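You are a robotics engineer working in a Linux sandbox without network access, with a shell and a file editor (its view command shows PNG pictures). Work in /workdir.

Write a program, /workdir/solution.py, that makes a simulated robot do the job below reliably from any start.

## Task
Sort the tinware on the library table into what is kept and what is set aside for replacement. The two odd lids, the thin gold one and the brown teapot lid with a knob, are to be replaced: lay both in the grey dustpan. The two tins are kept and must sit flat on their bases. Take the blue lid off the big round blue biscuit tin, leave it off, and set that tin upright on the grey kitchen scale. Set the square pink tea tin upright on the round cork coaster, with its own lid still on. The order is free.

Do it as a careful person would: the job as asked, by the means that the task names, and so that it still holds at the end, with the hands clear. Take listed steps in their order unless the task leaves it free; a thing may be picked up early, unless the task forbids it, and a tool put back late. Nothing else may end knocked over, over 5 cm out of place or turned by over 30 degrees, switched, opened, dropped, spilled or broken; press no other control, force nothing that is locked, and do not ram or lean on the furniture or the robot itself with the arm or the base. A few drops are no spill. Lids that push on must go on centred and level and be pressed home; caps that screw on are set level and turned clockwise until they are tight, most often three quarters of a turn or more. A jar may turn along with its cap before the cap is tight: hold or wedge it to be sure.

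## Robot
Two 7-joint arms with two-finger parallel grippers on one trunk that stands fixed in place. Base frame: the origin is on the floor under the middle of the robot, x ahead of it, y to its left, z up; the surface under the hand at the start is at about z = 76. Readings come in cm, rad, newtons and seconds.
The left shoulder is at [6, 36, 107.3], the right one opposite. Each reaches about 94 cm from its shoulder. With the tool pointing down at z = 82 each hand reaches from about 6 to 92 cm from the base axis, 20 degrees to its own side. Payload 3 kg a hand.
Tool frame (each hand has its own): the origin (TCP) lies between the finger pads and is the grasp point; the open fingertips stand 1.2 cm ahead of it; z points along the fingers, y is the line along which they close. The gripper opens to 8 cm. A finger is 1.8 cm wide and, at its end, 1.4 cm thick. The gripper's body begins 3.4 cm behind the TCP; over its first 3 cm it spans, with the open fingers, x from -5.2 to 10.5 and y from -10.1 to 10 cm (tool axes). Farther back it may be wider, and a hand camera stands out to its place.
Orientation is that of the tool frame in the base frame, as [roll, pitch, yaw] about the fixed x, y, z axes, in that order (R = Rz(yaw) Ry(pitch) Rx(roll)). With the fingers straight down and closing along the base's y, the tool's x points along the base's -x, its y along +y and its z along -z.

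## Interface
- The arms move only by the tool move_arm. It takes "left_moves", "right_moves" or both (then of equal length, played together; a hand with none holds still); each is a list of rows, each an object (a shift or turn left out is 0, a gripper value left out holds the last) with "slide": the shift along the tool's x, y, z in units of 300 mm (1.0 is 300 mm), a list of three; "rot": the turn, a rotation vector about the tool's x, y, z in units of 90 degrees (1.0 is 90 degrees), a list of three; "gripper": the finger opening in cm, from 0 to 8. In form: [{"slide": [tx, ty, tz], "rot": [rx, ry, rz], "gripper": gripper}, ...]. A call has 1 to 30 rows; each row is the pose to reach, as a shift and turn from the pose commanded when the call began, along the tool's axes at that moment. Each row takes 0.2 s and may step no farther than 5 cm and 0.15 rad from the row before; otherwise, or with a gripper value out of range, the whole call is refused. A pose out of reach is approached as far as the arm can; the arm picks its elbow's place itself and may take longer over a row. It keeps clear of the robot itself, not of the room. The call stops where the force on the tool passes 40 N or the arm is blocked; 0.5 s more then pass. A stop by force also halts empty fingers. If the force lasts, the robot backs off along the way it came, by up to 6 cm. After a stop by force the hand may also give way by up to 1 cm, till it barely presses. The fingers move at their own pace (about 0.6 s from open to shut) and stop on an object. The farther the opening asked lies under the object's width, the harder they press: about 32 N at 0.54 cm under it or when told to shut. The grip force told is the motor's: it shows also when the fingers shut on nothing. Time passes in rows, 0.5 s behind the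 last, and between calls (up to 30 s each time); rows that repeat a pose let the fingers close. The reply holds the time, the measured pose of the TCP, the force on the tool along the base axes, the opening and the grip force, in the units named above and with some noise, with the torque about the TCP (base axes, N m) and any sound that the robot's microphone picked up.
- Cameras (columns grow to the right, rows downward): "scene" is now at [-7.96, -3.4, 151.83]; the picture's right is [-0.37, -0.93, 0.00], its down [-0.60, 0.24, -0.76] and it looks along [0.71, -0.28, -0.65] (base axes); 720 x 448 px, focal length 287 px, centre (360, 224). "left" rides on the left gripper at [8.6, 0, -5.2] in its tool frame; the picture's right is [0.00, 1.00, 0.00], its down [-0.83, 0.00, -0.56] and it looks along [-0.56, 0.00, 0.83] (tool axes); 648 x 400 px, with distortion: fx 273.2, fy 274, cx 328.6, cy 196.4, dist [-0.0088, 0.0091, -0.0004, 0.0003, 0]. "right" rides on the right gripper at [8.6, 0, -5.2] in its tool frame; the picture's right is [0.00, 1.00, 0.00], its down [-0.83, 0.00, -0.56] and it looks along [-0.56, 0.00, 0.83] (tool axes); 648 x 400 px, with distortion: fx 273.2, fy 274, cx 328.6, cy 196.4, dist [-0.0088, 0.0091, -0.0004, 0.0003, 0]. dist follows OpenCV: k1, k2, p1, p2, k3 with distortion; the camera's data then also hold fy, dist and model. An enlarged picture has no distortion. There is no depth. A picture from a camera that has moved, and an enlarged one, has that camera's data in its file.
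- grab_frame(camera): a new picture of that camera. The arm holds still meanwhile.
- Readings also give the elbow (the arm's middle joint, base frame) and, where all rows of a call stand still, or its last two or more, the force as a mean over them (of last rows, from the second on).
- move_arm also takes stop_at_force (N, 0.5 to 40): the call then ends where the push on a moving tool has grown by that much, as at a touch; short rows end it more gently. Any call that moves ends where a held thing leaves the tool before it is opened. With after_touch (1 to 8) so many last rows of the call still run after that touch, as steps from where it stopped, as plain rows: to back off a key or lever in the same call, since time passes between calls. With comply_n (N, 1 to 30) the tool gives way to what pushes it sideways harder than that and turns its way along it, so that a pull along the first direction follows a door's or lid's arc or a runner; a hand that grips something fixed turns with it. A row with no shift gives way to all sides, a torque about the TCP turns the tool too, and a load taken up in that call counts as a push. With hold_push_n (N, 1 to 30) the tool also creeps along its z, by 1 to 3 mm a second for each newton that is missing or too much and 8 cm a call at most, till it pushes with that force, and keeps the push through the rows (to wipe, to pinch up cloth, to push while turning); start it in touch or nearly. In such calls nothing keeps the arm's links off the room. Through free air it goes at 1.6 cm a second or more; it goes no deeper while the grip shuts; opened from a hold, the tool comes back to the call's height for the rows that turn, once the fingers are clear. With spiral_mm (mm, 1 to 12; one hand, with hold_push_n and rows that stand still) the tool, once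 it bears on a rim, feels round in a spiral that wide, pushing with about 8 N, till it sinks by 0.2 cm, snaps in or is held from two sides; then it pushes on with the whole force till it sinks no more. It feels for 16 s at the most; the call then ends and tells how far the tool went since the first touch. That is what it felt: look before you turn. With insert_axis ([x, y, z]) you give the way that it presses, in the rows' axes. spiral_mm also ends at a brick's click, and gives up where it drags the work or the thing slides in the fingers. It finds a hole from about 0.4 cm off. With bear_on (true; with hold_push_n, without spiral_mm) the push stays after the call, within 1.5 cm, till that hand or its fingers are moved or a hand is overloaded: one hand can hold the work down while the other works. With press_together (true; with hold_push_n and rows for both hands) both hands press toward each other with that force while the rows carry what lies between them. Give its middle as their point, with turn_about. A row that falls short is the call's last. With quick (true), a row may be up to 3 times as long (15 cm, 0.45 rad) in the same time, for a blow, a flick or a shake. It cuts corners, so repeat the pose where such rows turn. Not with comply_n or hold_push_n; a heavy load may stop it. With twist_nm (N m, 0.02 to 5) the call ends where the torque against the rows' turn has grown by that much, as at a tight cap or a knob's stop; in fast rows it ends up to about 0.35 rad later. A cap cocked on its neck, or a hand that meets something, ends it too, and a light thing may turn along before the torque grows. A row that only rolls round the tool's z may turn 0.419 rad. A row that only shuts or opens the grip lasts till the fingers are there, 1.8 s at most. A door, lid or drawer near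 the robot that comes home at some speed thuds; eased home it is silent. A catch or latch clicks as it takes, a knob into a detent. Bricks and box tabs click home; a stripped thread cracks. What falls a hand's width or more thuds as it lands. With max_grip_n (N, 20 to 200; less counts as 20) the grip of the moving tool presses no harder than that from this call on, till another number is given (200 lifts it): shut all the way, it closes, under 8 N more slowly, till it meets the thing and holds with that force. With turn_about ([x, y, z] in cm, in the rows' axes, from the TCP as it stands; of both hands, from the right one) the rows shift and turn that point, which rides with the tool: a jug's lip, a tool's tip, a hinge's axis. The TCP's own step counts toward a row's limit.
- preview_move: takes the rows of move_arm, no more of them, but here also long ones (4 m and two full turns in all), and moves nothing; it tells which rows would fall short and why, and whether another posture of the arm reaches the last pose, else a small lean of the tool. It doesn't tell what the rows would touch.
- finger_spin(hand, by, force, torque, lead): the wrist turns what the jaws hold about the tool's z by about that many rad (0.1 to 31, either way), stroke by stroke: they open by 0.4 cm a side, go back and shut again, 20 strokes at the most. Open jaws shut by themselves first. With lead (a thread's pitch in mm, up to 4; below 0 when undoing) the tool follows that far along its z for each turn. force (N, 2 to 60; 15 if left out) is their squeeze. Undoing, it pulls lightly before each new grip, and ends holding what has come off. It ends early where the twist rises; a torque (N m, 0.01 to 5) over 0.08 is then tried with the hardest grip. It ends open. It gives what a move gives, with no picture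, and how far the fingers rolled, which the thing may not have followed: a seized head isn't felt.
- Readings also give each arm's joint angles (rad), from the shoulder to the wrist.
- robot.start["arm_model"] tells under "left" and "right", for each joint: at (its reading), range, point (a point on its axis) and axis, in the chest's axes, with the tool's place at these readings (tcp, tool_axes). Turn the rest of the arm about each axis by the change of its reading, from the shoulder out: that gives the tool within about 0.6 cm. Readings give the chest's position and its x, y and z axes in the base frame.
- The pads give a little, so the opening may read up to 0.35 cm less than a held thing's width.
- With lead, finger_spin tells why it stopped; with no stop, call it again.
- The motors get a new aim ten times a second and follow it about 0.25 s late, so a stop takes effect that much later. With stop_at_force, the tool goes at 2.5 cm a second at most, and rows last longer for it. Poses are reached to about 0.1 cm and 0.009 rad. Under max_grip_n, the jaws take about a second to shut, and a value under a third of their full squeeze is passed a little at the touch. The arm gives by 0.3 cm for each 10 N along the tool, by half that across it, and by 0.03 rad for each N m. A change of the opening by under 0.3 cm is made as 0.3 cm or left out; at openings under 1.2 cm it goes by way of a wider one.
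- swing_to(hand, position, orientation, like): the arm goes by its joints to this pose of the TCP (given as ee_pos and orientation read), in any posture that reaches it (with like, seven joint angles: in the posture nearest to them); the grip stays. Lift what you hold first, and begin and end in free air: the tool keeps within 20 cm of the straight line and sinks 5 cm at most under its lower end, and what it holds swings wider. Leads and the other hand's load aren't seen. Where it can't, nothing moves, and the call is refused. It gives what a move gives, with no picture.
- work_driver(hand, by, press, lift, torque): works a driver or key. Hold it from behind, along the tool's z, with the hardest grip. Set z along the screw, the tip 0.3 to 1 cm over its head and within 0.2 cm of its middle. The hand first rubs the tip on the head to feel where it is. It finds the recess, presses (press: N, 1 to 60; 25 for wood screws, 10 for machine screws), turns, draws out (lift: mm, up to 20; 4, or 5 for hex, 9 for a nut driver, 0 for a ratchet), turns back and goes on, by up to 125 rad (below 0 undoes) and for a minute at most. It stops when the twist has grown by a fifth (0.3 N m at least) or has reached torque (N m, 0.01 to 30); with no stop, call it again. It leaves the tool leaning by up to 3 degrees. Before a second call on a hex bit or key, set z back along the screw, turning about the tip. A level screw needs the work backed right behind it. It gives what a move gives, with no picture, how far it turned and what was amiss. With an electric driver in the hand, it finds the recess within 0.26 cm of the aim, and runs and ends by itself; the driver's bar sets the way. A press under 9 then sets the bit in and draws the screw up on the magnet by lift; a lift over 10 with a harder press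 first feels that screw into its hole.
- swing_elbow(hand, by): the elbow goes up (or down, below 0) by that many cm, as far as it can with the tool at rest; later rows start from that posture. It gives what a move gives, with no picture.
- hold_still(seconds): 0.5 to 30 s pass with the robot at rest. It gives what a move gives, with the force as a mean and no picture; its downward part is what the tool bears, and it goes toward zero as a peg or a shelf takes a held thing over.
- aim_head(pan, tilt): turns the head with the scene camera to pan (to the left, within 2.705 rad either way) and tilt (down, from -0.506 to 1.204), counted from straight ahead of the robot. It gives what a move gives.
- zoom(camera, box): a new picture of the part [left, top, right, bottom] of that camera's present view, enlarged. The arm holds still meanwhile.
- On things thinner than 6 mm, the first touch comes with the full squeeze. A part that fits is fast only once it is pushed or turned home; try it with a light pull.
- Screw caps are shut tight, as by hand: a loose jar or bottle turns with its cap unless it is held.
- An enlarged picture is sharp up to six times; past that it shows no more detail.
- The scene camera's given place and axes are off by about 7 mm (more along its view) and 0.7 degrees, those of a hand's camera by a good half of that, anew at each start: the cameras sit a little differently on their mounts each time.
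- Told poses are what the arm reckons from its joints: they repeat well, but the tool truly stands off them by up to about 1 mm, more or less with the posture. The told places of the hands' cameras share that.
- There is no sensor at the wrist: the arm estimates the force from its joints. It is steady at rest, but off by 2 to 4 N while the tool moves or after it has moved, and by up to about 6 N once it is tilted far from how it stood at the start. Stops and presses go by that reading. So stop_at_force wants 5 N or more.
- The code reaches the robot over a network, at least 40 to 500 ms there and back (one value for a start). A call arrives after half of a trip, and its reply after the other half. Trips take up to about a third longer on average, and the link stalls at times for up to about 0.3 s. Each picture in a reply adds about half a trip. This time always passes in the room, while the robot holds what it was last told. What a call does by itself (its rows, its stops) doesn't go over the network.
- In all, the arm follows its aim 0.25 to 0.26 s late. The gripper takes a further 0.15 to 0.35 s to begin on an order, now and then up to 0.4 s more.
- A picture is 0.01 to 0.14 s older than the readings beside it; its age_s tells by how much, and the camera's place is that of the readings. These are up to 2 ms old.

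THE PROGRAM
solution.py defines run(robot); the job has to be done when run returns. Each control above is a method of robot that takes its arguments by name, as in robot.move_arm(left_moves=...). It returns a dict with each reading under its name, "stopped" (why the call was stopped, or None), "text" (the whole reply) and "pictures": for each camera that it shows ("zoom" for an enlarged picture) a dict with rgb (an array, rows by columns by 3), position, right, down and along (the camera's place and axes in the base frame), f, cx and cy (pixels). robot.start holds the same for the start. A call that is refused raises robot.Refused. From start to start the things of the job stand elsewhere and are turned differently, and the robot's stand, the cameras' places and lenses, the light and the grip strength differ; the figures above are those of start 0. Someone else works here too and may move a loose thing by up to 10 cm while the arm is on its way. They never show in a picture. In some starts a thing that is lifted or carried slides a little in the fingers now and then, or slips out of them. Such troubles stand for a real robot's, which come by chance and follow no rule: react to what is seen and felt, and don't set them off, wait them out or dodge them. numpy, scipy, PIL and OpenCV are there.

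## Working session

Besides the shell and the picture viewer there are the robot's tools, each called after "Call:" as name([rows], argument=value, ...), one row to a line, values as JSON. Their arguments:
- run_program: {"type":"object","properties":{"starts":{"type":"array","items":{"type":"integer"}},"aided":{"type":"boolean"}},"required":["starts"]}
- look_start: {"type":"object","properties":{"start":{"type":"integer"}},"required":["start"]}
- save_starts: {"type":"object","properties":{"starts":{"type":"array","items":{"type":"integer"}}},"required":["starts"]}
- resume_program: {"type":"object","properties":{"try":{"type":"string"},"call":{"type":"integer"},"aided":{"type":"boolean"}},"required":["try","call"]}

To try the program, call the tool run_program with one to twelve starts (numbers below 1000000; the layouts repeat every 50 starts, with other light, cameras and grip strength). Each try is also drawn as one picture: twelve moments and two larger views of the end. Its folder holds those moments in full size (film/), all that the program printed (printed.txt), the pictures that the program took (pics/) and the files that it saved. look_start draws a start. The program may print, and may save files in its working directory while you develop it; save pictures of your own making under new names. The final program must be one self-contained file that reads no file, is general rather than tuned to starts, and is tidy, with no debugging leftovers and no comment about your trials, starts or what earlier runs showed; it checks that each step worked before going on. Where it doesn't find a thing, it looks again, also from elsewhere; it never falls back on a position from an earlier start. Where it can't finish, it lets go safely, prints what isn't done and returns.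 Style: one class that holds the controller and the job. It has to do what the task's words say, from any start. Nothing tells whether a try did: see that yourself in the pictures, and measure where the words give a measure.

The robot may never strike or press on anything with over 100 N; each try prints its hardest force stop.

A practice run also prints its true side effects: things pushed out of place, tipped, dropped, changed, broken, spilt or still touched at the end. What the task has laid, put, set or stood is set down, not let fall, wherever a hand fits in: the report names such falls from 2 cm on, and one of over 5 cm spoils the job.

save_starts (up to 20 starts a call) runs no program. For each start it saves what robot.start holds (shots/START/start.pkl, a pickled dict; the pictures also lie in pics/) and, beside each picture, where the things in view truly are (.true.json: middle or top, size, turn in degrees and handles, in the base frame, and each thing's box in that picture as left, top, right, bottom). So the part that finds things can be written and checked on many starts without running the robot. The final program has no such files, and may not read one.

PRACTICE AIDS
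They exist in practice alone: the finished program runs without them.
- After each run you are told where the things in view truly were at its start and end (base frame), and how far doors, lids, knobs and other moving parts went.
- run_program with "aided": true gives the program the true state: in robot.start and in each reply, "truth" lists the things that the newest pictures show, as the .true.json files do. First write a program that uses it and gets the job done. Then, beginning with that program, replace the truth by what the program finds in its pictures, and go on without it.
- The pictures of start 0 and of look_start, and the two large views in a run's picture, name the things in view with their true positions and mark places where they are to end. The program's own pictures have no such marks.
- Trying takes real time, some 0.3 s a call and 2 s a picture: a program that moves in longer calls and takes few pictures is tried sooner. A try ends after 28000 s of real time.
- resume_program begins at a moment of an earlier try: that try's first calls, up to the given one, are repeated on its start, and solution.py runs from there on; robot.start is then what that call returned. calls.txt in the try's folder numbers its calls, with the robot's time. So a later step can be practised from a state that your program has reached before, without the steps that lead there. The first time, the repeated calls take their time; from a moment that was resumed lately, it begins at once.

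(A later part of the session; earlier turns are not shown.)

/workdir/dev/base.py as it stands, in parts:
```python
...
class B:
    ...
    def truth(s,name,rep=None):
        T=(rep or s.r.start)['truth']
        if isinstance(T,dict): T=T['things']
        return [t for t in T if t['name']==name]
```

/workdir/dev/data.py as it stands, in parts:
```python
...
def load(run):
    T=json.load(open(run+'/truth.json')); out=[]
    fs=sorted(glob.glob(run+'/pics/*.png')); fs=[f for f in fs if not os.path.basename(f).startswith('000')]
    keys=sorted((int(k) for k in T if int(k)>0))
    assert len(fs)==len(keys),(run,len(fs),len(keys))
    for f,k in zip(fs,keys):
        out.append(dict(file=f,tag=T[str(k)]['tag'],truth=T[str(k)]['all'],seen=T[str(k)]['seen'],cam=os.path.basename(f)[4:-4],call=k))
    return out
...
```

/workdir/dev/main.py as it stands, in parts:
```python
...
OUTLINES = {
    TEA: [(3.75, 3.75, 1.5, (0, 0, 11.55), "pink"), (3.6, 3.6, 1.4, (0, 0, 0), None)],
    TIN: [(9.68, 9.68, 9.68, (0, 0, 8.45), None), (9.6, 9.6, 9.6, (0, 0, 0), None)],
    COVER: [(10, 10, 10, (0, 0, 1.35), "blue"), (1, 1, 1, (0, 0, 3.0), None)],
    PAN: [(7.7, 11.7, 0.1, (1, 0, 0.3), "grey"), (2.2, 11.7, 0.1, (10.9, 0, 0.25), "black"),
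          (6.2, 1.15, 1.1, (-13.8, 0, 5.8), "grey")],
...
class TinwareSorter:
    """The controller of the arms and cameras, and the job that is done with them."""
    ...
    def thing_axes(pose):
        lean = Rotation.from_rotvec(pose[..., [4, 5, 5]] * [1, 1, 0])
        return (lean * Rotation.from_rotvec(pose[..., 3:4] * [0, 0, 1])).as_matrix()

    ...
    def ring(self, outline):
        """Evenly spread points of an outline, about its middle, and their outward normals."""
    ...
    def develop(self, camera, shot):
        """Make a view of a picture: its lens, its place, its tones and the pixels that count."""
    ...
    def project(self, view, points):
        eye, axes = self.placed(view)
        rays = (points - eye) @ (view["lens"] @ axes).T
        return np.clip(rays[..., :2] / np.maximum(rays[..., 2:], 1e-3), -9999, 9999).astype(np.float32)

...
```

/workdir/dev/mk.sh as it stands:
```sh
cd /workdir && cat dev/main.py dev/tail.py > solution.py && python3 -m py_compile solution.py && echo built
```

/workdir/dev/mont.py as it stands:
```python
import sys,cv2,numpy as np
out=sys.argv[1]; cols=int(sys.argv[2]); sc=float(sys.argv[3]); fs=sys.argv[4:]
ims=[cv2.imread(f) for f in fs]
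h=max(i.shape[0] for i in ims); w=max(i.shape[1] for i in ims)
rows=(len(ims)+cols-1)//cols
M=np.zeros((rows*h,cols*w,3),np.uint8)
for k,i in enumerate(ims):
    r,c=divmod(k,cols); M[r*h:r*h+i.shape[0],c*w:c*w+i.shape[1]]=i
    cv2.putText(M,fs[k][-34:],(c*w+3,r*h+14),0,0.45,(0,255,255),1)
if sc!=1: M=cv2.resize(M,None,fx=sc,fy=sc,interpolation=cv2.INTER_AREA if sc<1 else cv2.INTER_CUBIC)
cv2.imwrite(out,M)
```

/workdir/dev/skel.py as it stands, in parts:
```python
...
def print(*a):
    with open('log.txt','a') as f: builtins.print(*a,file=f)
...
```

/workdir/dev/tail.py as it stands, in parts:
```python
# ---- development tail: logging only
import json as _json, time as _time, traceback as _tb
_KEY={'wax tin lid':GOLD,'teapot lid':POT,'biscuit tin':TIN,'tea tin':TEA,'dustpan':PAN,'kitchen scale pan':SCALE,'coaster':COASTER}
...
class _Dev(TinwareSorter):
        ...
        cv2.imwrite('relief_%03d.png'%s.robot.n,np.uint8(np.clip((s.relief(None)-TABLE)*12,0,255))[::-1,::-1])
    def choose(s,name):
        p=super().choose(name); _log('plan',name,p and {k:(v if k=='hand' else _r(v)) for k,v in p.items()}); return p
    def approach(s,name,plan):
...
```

Call:
run_program(starts=[7,13], aided=true)

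```text
start 7: the program ran to its end; ended at 361 s after 151 calls; force stops 0; side effects: none; picture: runs/013_start7/film.png
truly, at the start (base frame, cm): wax tin lid middle [50.2, 9.0, 85.2], turned -90.0 degrees; dustpan top [42.0, -40.6, 76.5], turned -86.0 degrees; teapot lid middle [64.5, -20.8, 78.0], turned -175.0 degrees; biscuit tin middle [57.0, 10.0, 80.2], turned -90.0 degrees; kitchen scale pan top [89.8, -1.0, 77.8], turned -90.0 degrees; tea tin middle [38.3, -3.4, 81.6], turned -128.0 degrees; coaster middle [67.0, -9.0, 76.3], turned -90.0 degrees; lid middle [38.3, -3.4, 86.7], turned -128.0 degrees; lid middle [57.0, 10.0, 84.8], turned -90.0 degrees; dustpan middle [41.8, -36.8, 79.2], turned -86.0 degrees; mug middle [69.0, -36.0, 80.7], turned -70.0 degrees; middle table drawer middle [46.1, -10.0, 65.3], slid to 0.0 (shut 0.0, open 28.1); teaspoon middle [59.0, -47.0, 76.7], turned -85.0 degrees; kitchen scale tare button middle [79.4, -6.5, 77.9], slid to -0.0 (shut 0.0, open 0.2); milk jug middle [85.0, -21.0, 81.0], turned 90.0 degrees; kettle switch middle [81.7, -38.1, 79.8], turned to 0.0 degrees (shut 0.0, open 14.0)
truly, at the end (base frame, cm): wax tin lid middle [34.9, -44.4, 76.8], turned -91.0 degrees; dustpan top [42.1, -41.0, 76.5], turned -85.0 degrees; teapot lid middle [46.9, -41.0, 78.4], turned -171.0 degrees; biscuit tin middle [88.7, 0.9, 82.0], turned -94.0 degrees; tea tin middle [67.1, -9.0, 82.2], turned -136.0 degrees; coaster middle [67.0, -9.0, 76.3], turned -90.0 degrees; dustpan middle [41.8, -37.3, 79.2], turned -85.0 degrees; teaspoon middle [59.0, -47.0, 76.7], turned -85.0 degrees; book middle [66.0, -68.0, 77.5], turned -179.0 degrees; book middle [67.0, 56.0, 77.5], turned 38.0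 degrees; lid middle [50.8, 34.1, 77.7], turned -90.0 degrees
truly, parts that move: middle table drawer slides from 0 (shut) to 281 (open) mm: 0 at the start, 0 to 0 on the way, 0 at the end; kitchen scale tare button slides from 0 (shut) to 2 (open) mm: -0 at the start, -0 to -0 on the way, -0 at the end; kettle switch turns from 0 (shut) to 14 (open) degrees: 0 at the start, 0 to 0 on the way, 0 at the end; kettle lid turns from 0 (shut) to 82 (open) degrees: -0 at the start, -0 to -0 on the way, -0 at the end; right table drawer slides from 0 (shut) to 281 (open) mm: 0 at the start, 0 to 0 on the way, 0 at the end; left table drawer slides from 0 (shut) to 281 (open) mm: 0 at the start, 0 to 0 on the way, 0 at the end
The tinware is sorted.

start 13: the program ran to its end; ended at 319 s after 142 calls; force stops 0; side effects: none; picture: runs/013_start13/film.png
truly, at the start (base frame, cm): wax tin lid middle [50.2, 19.0, 85.2], turned -90.0 degrees; dustpan top [39.2, -35.4, 76.5], turned 89.0 degrees; teapot lid middle [67.3, -11.4, 78.0], turned -94.0 degrees; biscuit tin middle [57.0, 20.0, 80.2], turned -90.0 degrees; kitchen scale pan top [89.8, 9.0, 77.8], turned -90.0 degrees; tea tin middle [52.3, 2.7, 81.6], turned 0.0 degrees; coaster middle [69.7, 1.7, 76.3], turned 0.0 degrees; lid middle [57.0, 20.0, 84.8], turned -90.0 degrees; mug middle [69.0, -26.0, 80.7], turned -70.0 degrees; lid middle [52.3, 2.7, 86.7], turned 0.0 degrees; kettle lid middle [92.4, -25.6, 97.5], turned to -0.0 degrees (shut 0.0, open 82.0); teaspoon middle [59.0, -37.0, 76.7], turned -85.0 degrees; kettle switch middle [81.7, -28.1, 79.8], turned to 0.0 degrees (shut 0.0, open 14.0); mug middle [74.0, -40.0, 80.7], turned -120.0 degrees; milk jug middle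 [85.0, -11.0, 81.0], turned 90.0 degrees; dustpan middle [39.1, -39.2, 79.2], turned 89.0 degrees
truly, at the end (base frame, cm): wax tin lid middle [32.6, -30.9, 76.8], turned -106.0 degrees; dustpan top [39.4, -34.9, 76.5], turned 87.0 degrees; teapot lid middle [43.9, -34.6, 78.4], turned -81.0 degrees; biscuit tin middle [89.6, 8.8, 82.0], turned -94.0 degrees; tea tin middle [69.8, 1.6, 82.2], turned -1.0 degrees; coaster middle [69.7, 1.7, 76.3], turned 0.0 degrees; lid middle [51.1, 44.0, 77.7], turned -91.0 degrees; dustpan middle [39.2, -38.7, 79.2], turned 87.0 degrees; water jug middle [68.0, -79.0, 86.5], turned 70.0 degrees; book middle [66.0, -58.0, 77.5], turned -179.0 degrees; book middle [67.0, 66.0, 77.5], turned 38.0 degrees
truly, parts that move: kettle lid turns from 0 (shut) to 82 (open) degrees: -0 at the start, -0 to -0 on the way, -0 at the end; kettle switch turns from 0 (shut) to 14 (open) degrees: 0 at the start, 0 to 0 on the way, 0 at the end; middle table drawer slides from 0 (shut) to 281 (open) mm: 0 at the start, 0 to 0 on the way, 0 at the end; kitchen scale tare button slides from 0 (shut) to 2 (open) mm: -0 at the start, -0 to -0 on the way, -0 at the end; right table drawer slides from 0 (shut) to 281 (open) mm: 0 at the start, 0 to 0 on the way, 0 at the end; left table drawer slides from 0 (shut) to 281 (open) mm: 0 at the start, 0 to 0 on the way, 0 at the end
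The tinware is sorted.
```

```bash
cd /workdir && cat runs/013_start7/log.txt; echo; cat runs/013_start13/log.txt; ls runs/013_start7
```

```text
mounts 1588 [-0.29, -0.26, 0.14, 0.15, 0.58, -0.54] [0.26, -0.08, -1.08, -0.01, -0.26, -0.46] [0.03, -0.06, 0.18, -0.19, -0.12, 0.09]
mounts 1663 [-0.35, -0.21, 0.2, 0.13, 0.54, -0.55] [0.28, -0.09, -1.07, -0.01, -0.23, -0.47] [0.05, -0.06, 0.2, -0.19, -0.11, 0.08]
survey t=49 call 22 tea tin 0.86, biscuit tin 0.92, blue lid 0.89, dustpan 0.75, scale 0.78, gold lid 0.89, teapot lid 0.65, coaster 0.90 
plan teapot lid {'hand': 'right', 'tilt': 0.0, 'offset': [0.0, 0.0, 3.6], 'cost': 1.08, 'goal': [46.74, -40.78, 76.35], 'start': -0.79, 'end': -0.52, 'entry': 0.0, 'exit': 0.0}
  !! moved teapot lid [64.5, -20.8, 76.0, -3.05, 0.0] [59.2, -20.3, 76.0, -3.0, 0.0] call 30 approach teapot lid
  approach True ([5.38, -0.52, 0.0],) call 30
survey t=85 call 36 tea tin 0.86, biscuit tin 0.92, blue lid 0.84, dustpan 0.75, scale 0.78, gold lid 0.89, teapot lid 0.67, coaster 0.90 
plan teapot lid {'hand': 'right', 'tilt': 0.0, 'offset': [0.0, 0.0, 3.6], 'cost': 0.24, 'goal': [46.79, -40.74, 76.35], 'start': 0.0, 'end': 0.0, 'entry': 0.0, 'exit': 0.0}
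  approach True ([0.01, -0.06, 0.0],) call 44
  in_hand True w 1.87 f 39.1 [0.0, 0.0, 3.6]  call 46
  route 14 top 7.6
  in_hand True w 1.87 f 39.4 [0.0, 0.0, 3.6]  call 48
  touch 0.02
survey t=132 call 56 tea tin 0.86, biscuit tin 0.92, blue lid 0.84, dustpan 0.71, scale 0.78, gold lid 0.89, teapot lid 0.92, coaster 0.90 
plan gold lid {'hand': 'right', 'tilt': 0.0, 'offset': [0.0, -4.35, 1.4], 'cost': 37.61, 'goal': [35.77, -44.77, 76.35], 'start': 0.79, 'end': 0.79, 'entry': 0.0, 'exit': 0.0}
  touch 0.40
  approach True ([0.1, 0.02, 0.15], 'tilt', np.float64(4.0)) call 66
  in_hand True w 0.03 f 39.3 [-0.22, -4.54, 1.4] ([0.02, 0.3, 0.47], 'tilt', np.float64(3.0)) call 69
  route 37 top 10.3
  in_hand True w 0.0 f 39.2 [-0.26, -4.57, 1.4] ([-0.0, 0.35, 0.17],) call 75
  touch 0.18
survey t=193 call 83 tea tin 0.86, biscuit tin 0.94, blue lid 0.92, dustpan 0.63, scale 0.78, gold lid 0.78, teapot lid 0.92, coaster 0.90 
plan blue lid {'hand': 'left', 'tilt': 0.0, 'offset': [0.0, 0.0, 3.2], 'cost': 0.26, 'goal': [51.0, 34.0, 76.0], 'start': -0.26, 'end': -0.26, 'entry': 0.0, 'exit': 0.0}
  touch -0.08
  approach True ([0.13, -0.08, 0.0],) call 93
  in_hand True w 1.95 f 38.8 [0.0, 0.0, 3.2]  call 95
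  route 15 top 10.5
  in_hand True w 1.95 f 38.5 [0.0, 0.0, 3.2]  call 97
  touch 0.01
survey t=248 call 105 tea tin 0.86, biscuit tin 0.92, blue lid 0.92, dustpan 0.63, scale 0.78, gold lid 0.78, teapot lid 0.92, coaster 0.90 
plan biscuit tin {'hand': 'left', 'tilt': 0.0, 'offset': [0.0, 9.65, 6.2], 'cost': 60.15, 'goal': [88.7, 0.45, 77.8], 'start': 1.05, 'end': 1.05, 'entry': 0.0, 'exit': 0.0}
  approach True ([0.02, -0.1, 0.0],) call 113
  in_hand True w 0.29 f 39.1 [0.89, 9.51, 6.2] ([-0.05, -0.39, 0.25],) call 116
  route 19 top 5.0
  in_hand True w 0.29 f 38.4 [0.89, 9.51, 6.2] ([-0.07, -0.36, 0.18], 'tilt', np.float64(1.0)) call 120
  touch 0.11
survey t=304 call 128 tea tin 0.87, biscuit tin 0.88, blue lid 0.92, dustpan 0.63, scale 0.44, gold lid 0.78, teapot lid 0.92, coaster 0.90 
plan tea tin {'hand': 'right', 'tilt': 0.0, 'offset': [0.0, 0.0, 8.7], 'cost': -0.11, 'goal': [67.02, -9.08, 76.6], 'start': 0.9, 'end': 0.79, 'entry': -1.0, 'exit': -1.0}
  approach True ([-0.01, -0.1, 0.0], 'yaw', np.float64(0.9)) call 137
  in_hand True w 7.36 f 38.8 [0.0, 0.0, 8.7]  call 139
  route 17 top 1.8
  in_hand True w 7.36 f 38.7 [0.0, 0.0, 8.7]  call 142
  touch -0.01
survey t=360 call 151 tea tin 0.80, biscuit tin 0.88, blue lid 0.92, dustpan 0.62, scale 0.33, gold lid 0.84, teapot lid 0.92, coaster 0.41 
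END teapot lid [0.4, 4.8] z76.3 t0 gold lid [2.8, -7.5] z76.4 t0 blue lid [-30.5, -40.1] z76.0 t0 biscuit tin [-1.1, 1.9] z77.8 t0 tea tin [0.0, 0.1] z76.6 t0 tealid [0.0, 0.0, 9.8]

mounts 1690 [-0.4, -0.44, 1.06, -0.32, 0.26, 0.81] [0.08, 0.15, -0.03, 0.06, -0.13, -0.24] [-0.06, 0.31, -0.97, 0.44, 0.24, -0.63]
mounts 1790 [-0.42, -0.43, 1.07, -0.33, 0.25, 0.81] [0.08, 0.14, -0.03, 0.06, -0.12, -0.25] [-0.06, 0.31, -0.97, 0.44, 0.25, -0.64]
survey t=47 call 22 tea tin 0.86, biscuit tin 0.92, blue lid 0.89, dustpan 0.76, scale 0.78, gold lid 0.88, teapot lid 0.61, coaster 0.67 
plan teapot lid {'hand': 'right', 'tilt': 0.0, 'offset': [0.0, 0.0, 3.6], 'cost': 3.73, 'goal': [43.7, -34.89, 76.35], 'start': -1.05, 'end': -0.79, 'entry': 0.0, 'exit': 0.0}
  approach True ([-0.02, -0.03, 0.0],) call 30
  in_hand True w 1.9 f 29.3 [0.0, 0.0, 3.6]  call 32
  route 25 top 6.1
  in_hand True w 1.9 f 29.9 [0.0, 0.0, 3.6]  call 36
  touch 0.06
survey t=97 call 44 tea tin 0.86, biscuit tin 0.92, blue lid 0.83, dustpan 0.77, scale 0.78, gold lid 0.87, teapot lid 0.94, coaster 0.68 
  preview left hand would fall short: row 6, 7, 8 (row 6: joint 7 at its end (1 is at the shoulder); short by 9.3 cm and 1.728 rad; another posture of the arm reaches the last pose)
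  preview left hand would fall short: row 6, 7, 8 (row 6: joint 7 at its end (1 is at the shoulder); short by 8.6 cm and 1.518 rad; another posture of the arm reaches the last pose)
plan gold lid {'hand': 'left', 'tilt': 0.0, 'offset': [0.0, 4.35, 1.4], 'cost': 40.24, 'goal': [32.3, -31.64, 76.35], 'start': -0.52, 'end': -0.79, 'entry': 0.0, 'exit': 0.0}
  touch 0.47
  approach True ([0.07, -0.02, 0.15], 'tilt', np.float64(4.0)) call 57
  in_hand True w 0.17 f 30.1 [-0.38, 4.8, 1.4] ([0.14, -0.67, 0.48], 'tilt', np.float64(3.0)) call 60
  route 35 top 10.3
  in_hand True w 0.17 f 29.3 [-0.17, 4.61, 1.4] ([-0.03, -0.4, 0.51], 'tilt', np.float64(3.0)) call 66
  touch 0.20
survey t=161 call 75 tea tin 0.86, biscuit tin 0.94, blue lid 0.91, dustpan 0.76, scale 0.78, gold lid 0.92, teapot lid 0.94, coaster 0.67 
plan blue lid {'hand': 'left', 'tilt': 0.0, 'offset': [0.0, 0.0, 3.2], 'cost': 0.29, 'goal': [51.0, 44.0, 76.0], 'start': -0.26, 'end': -0.26, 'entry': 0.0, 'exit': 0.0}
  touch -0.08
  approach True ([0.06, -0.06, 0.0],) call 85
  in_hand True w 1.99 f 30.3 [0.0, 0.0, 3.2]  call 87
  route 15 top 10.5
  in_hand True w 1.99 f 29.9 [0.0, 0.0, 3.2]  call 89
  touch -0.02
survey t=213 call 97 tea tin 0.86, biscuit tin 0.92, blue lid 0.92, dustpan 0.76, scale 0.78, gold lid 0.92, teapot lid 0.94, coaster 0.67 
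plan biscuit tin {'hand': 'left', 'tilt': 0.0, 'offset': [0.0, 9.65, 6.2], 'cost': 4.56, 'goal': [89.98, 9.28, 77.8], 'start': 1.05, 'end': 1.05, 'entry': 0.0, 'exit': 0.0}
  approach True ([0.04, -0.1, 0.0],) call 105
  in_hand True w 0.3 f 29.7 [0.0, 9.65, 6.2] ([0.6, 0.49, 0.48], 'tilt', np.float64(1.0)) call 108
  route 20 top 5.0
  in_hand True w 0.3 f 30.3 [0.0, 9.65, 6.2] ([0.66, 0.43, 0.58], 'tilt', np.float64(2.0)) call 112
  touch 0.06
survey t=267 call 120 tea tin 0.86, biscuit tin 0.88, blue lid 0.91, dustpan 0.76, scale 0.41, gold lid 0.92, teapot lid 0.94, coaster 0.67 
plan tea tin {'hand': 'left', 'tilt': 0.0, 'offset': [0.0, 0.0, 8.7], 'cost': 0.25, 'goal': [69.69, 1.61, 76.6], 'start': 0.03, 'end': 0.0, 'entry': -1.0, 'exit': -1.0}
  approach True ([-0.07, -0.03, 0.0], 'yaw', np.float64(0.7)) call 129
  in_hand True w 7.37 f 30.1 [0.0, 0.0, 8.7]  call 131
  route 11 top 1.8
  in_hand True w 7.37 f 30.6 [0.0, 0.0, 8.7]  call 133
  touch -0.01
survey t=318 call 142 tea tin 0.82, biscuit tin 0.78, blue lid 0.91, dustpan 0.77, scale 0.30, gold lid 0.92, teapot lid 0.94, coaster 0.39 
END teapot lid [0.5, -4.5] z76.3 t0 gold lid [3.6, 7.0] z76.4 t0 blue lid [-32.4, -40.9] z76.0 t0 biscuit tin [-0.2, -0.2] z77.8 t0 tea tin [0.1, -0.1] z76.6 t0 tealid [0.0, 0.0, 9.8]
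calls.txt
film
film.png
log.txt
pics
printed.txt
relief_022.png
relief_036.png
relief_056.png
relief_083.png
relief_105.png
relief_128.png
relief_151.png
solution.py
truth.json
```

View /workdir/runs/013_start7/film.png

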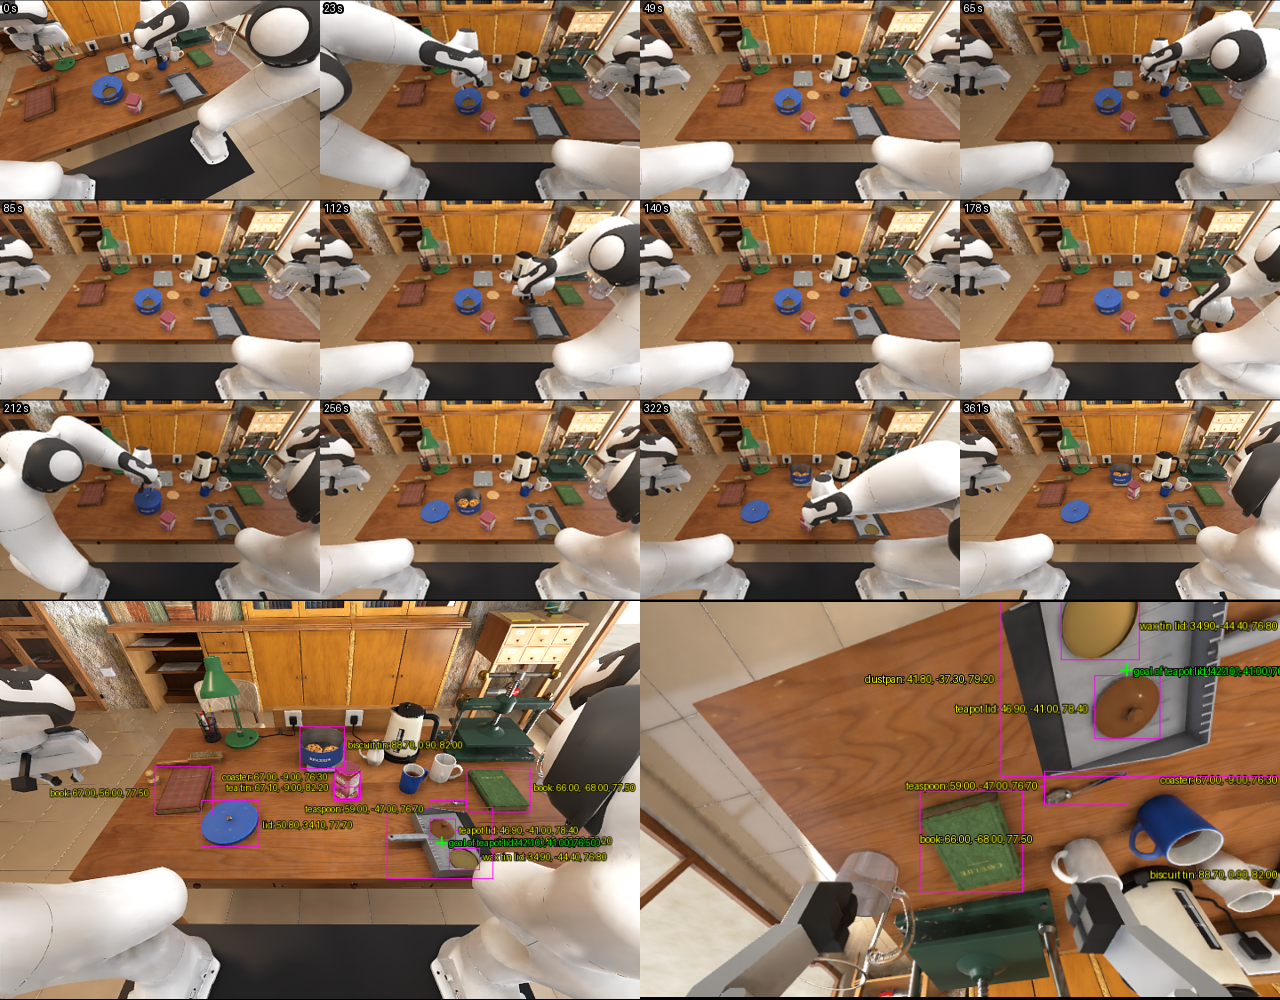

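```bash
cd /workdir && sed -n 20,40p runs/013_start7/calls.txt | cut -c1-220; ls runs/013_start7/pics | grep png | tr '\n' ' ' | cut -c1-1500; python3 - <<'E'
import json
T=json.load(open('runs/013_start7/truth.json'))
for k in T:
    if 22<=int(k)<=36: print(k,T[k]['tag'],T[k]['truth'].get('teapot lid'),T[k].get('right_ee_pos'))
for k in T:
    if 44<=int(k)<=84: print(k,T[k]['tag'],[round(v,2) for v in T[k]['truth'].get('dustpan')],[round(v,2) for v in T[k]['truth'].get('gold lid')],T[k].get('right_ee_pos'),T[k].get('right_width'))
E
```

```text
20 50.7 s zoom
21 52.2 s zoom
22 52.8 s zoom
23 58.9 s preview_move
24 60.8 s move_arm
25 65.4 s move_arm
26 65.8 s grab_frame
27 67.9 s move_arm
28 68.3 s grab_frame
29 69.8 s move_arm
30 74.0 s move_arm
31 75.9 s move_arm
32 77.8 s move_arm
33 79.7 s move_arm
34 85.0 s move_arm
35 85.3 s zoom
36 85.9 s zoom
37 92.4 s preview_move
38 93.7 s move_arm
39 98.4 s move_arm
40 98.8 s grab_frame
000_left.png 000_right.png 000_scene.png 007_left.png 009_left.png 012_left.png 016_right.png 019_right.png 022_right.png 025_scene.png 026_zoom.png 027_zoom.png 028_zoom.png 029_zoom.png 035_right.png 037_right.png 047_zoom.png 048_zoom.png 054_right.png 056_right.png 073_zoom.png 074_zoom.png 079_right.png 082_right.png 090_right.png 098_right.png 106_zoom.png 107_zoom.png 112_left.png 114_left.png 132_zoom.png 133_zoom.png 138_left.png 140_left.png 146_left.png 151_left.png 159_zoom.png 160_zoom.png 164_right.png 167_right.png 185_zoom.png 186_zoom.png 
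22 survey [64.5, -20.8, 76.0, -3.0543261909900767, 0.0] None
26 approach teapot lid [64.5, -20.8, 76.0, -3.0543261909900767, 0.0] None
28 approach teapot lid [64.5, -20.8, 76.0, -3.0543261909900767, 0.0] None
35 survey [59.2, -20.3, 76.0, -3.001966313430247, 0.0] None
36 survey [59.2, -20.3, 76.0, -3.001966313430247, 0.0] None
55 survey [42.0, -40.6, 76.0, -1.5, 0.0] [50.2, 9.0, 84.4, -1.57, 4.0] None None
56 survey [42.0, -40.6, 76.0, -1.5, 0.0] [50.2, 9.0, 84.4, -1.57, 4.0] None None
60 approach gold lid [42.0, -40.6, 76.0, -1.5, 0.0] [50.2, 9.0, 84.4, -1.57, 4.0] None None
62 approach gold lid [42.0, -40.6, 76.0, -1.5, 0.0] [50.2, 9.0, 84.4, -1.57, 4.0] None None
69 held gold lid [42.0, -40.6, 76.0, -1.5, 0.0] [50.2, 9.0, 85.8, -1.57, 3.0] None None
75 held gold lid [42.0, -40.6, 76.0, -1.5, 0.0] [35.6, -45.0, 79.3, -1.57, 0.0] None None
82 survey [42.1, -41.0, 76.0, -1.48, 0.0] [34.9, -44.4, 76.4, -1.59, 0.0] None None
83 survey [42.1, -41.0, 76.0, -1.48, 0.0] [34.9, -44.4, 76.4, -1.59, 0.0] None None
```

```bash
cd /workdir && ls runs/013_start13/pics | grep png | tr '\n' ' ' ; python3 - <<'E'
import cv2,numpy as np,glob
ims=[cv2.resize(cv2.imread(f),None,fx=4,fy=4,interpolation=cv2.INTER_NEAREST) for f in ['runs/013_start7/relief_056.png','runs/013_start13/relief_044.png']]
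a=np.hstack(ims); print(a.shape)
b=np.hstack([cv2.imread('runs/013_start7/pics/146_left.png'),cv2.imread(sorted(glob.glob('runs/013_start13/pics/*_left.png'))[-4])])
b=cv2.resize(b,(a.shape[1],int(b.shape[0]*a.shape[1]/b.shape[1])))
cv2.imwrite('dev/o.png',np.vstack([a,b]))
E
```

```text
000_left.png 000_right.png 000_scene.png 006_left.png 009_left.png 012_left.png 016_right.png 018_right.png 021_right.png 024_scene.png 025_zoom.png 026_zoom.png 027_zoom.png 028_zoom.png 034_right.png 036_right.png 056_zoom.png 057_zoom.png 065_left.png 067_left.png 077_left.png 085_left.png 095_zoom.png 096_zoom.png 101_left.png 103_left.png 121_zoom.png 122_zoom.png 127_left.png 129_left.png 135_left.png 140_left.png 148_zoom.png 149_zoom.png 154_left.png 156_left.png 173_zoom.png 174_zoom.png (404, 1208, 3)
```

View /workdir/dev/o.png

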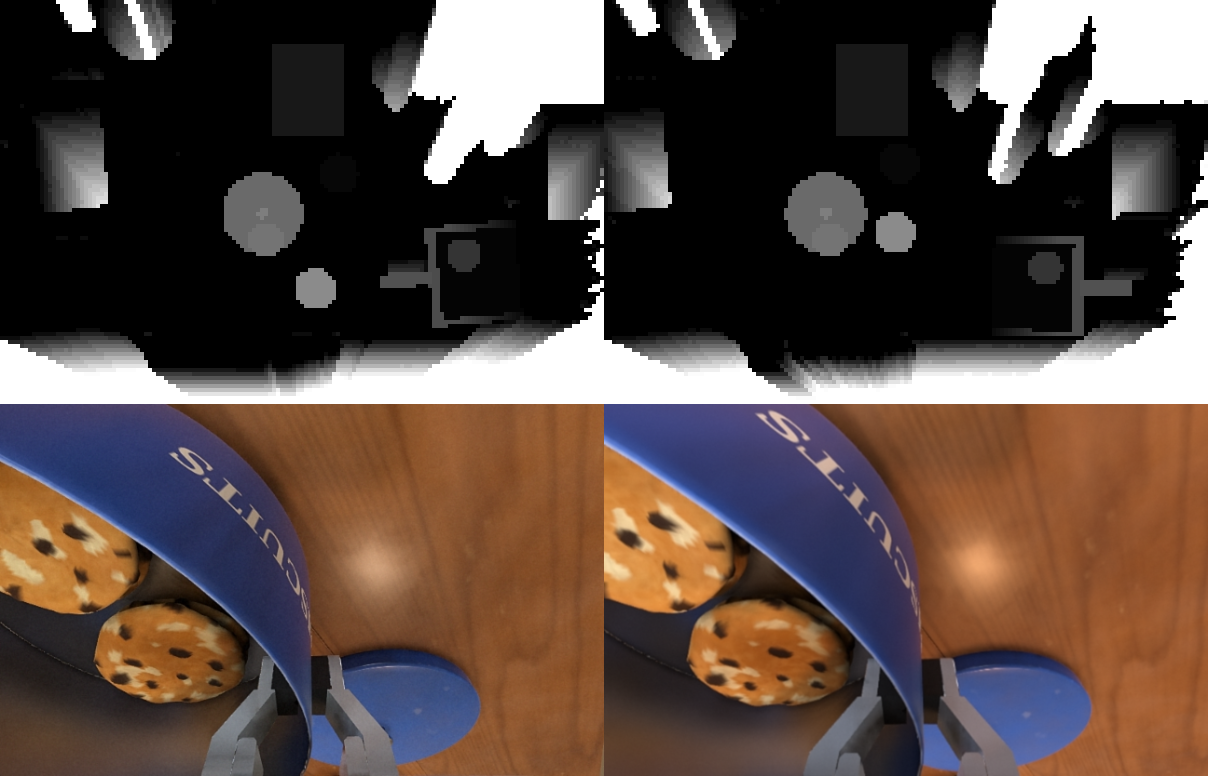

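```bash
cd /workdir && python3 - <<'E'
p='dev/tail.py'; s=open(p).read()
s=s.replace("import json as _json,","import pickle as _pk, json as _json,")
s=s.replace('''    def choose(s,name):
        p=super()''','''    def dump(s,what,**kw):
        _pk.dump(dict(at=s.at,clutter=s.clutter,aim=s.aim,mounts=s.mounts,wood=s.wood,missing=s.missing,set_down=s.set_down,truth=s.robot.truth,reading={k:v for k,v in s.reading.items() if k not in('pictures','truth')},**kw),open('%s_%03d.pkl'%(what,s.robot.n),'wb'))
    def hand_view(s,hand):
        v=super().hand_view(hand)
        if s.robot.tag:
            shot=dict(s.robot.last['pictures'][hand]); shot['rgb']=cv2.imencode('.png',np.asarray(shot['rgb']))[1]; s.dump('view',shot=shot,hand=hand,tag=s.robot.tag)
        return v
    def choose(s,name):
        s.dump('plan',name=name)
        p=super()''')
open(p,'w').write(s)
E
cat > dev/off.py <<'E'
import sys,pickle,glob,cv2,numpy as np
sys.path.insert(0,'/workdir/dev')
from main import *
class R: pass
def load(f):
    d=pickle.load(open(f,'rb')); r=R(); r.start=d['reading']; s=TinwareSorter(r)
    for k in('at','clutter','aim','mounts','wood','missing','set_down'): setattr(s,k,d[k])
    if 'shot' in d:
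        d['shot']['rgb']=cv2.imdecode(d['shot']['rgb'],1); d['view']=s.develop(d['hand'],d['shot'])
    return s,d
def draw(s,d,name,poses,view=None):
    shot=d['shot']; v=view or d['view']
    im=cv2.undistort(shot['rgb'],v['lens'],np.array(shot['dist'],float))[:,:,::-1].copy()
    im[v['clear']==0]//=2
    for pose,c in zip(poses,[(0,255,0),(0,0,255),(255,255,0)]):
        for o in OUTLINES[name]:
            P=pose[:3]+(s.ring(o)[0]+o[3])@s.thing_axes(pose).T
            for u in s.project(v,P): cv2.circle(im,tuple(int(x) for x in u),2,c,-1)
    return im
def tpose(d,name):
    return np.r_[d['truth'][name][:4],0,0]
E
python3 dev/mont.py dev/o.png 2 1 runs/013_start7/pics/151_left.png runs/013_start13/pics/135_left.png runs/013_start7/pics/090_right.png runs/013_start7/pics/098_right.png
```

```text
(no output)
```

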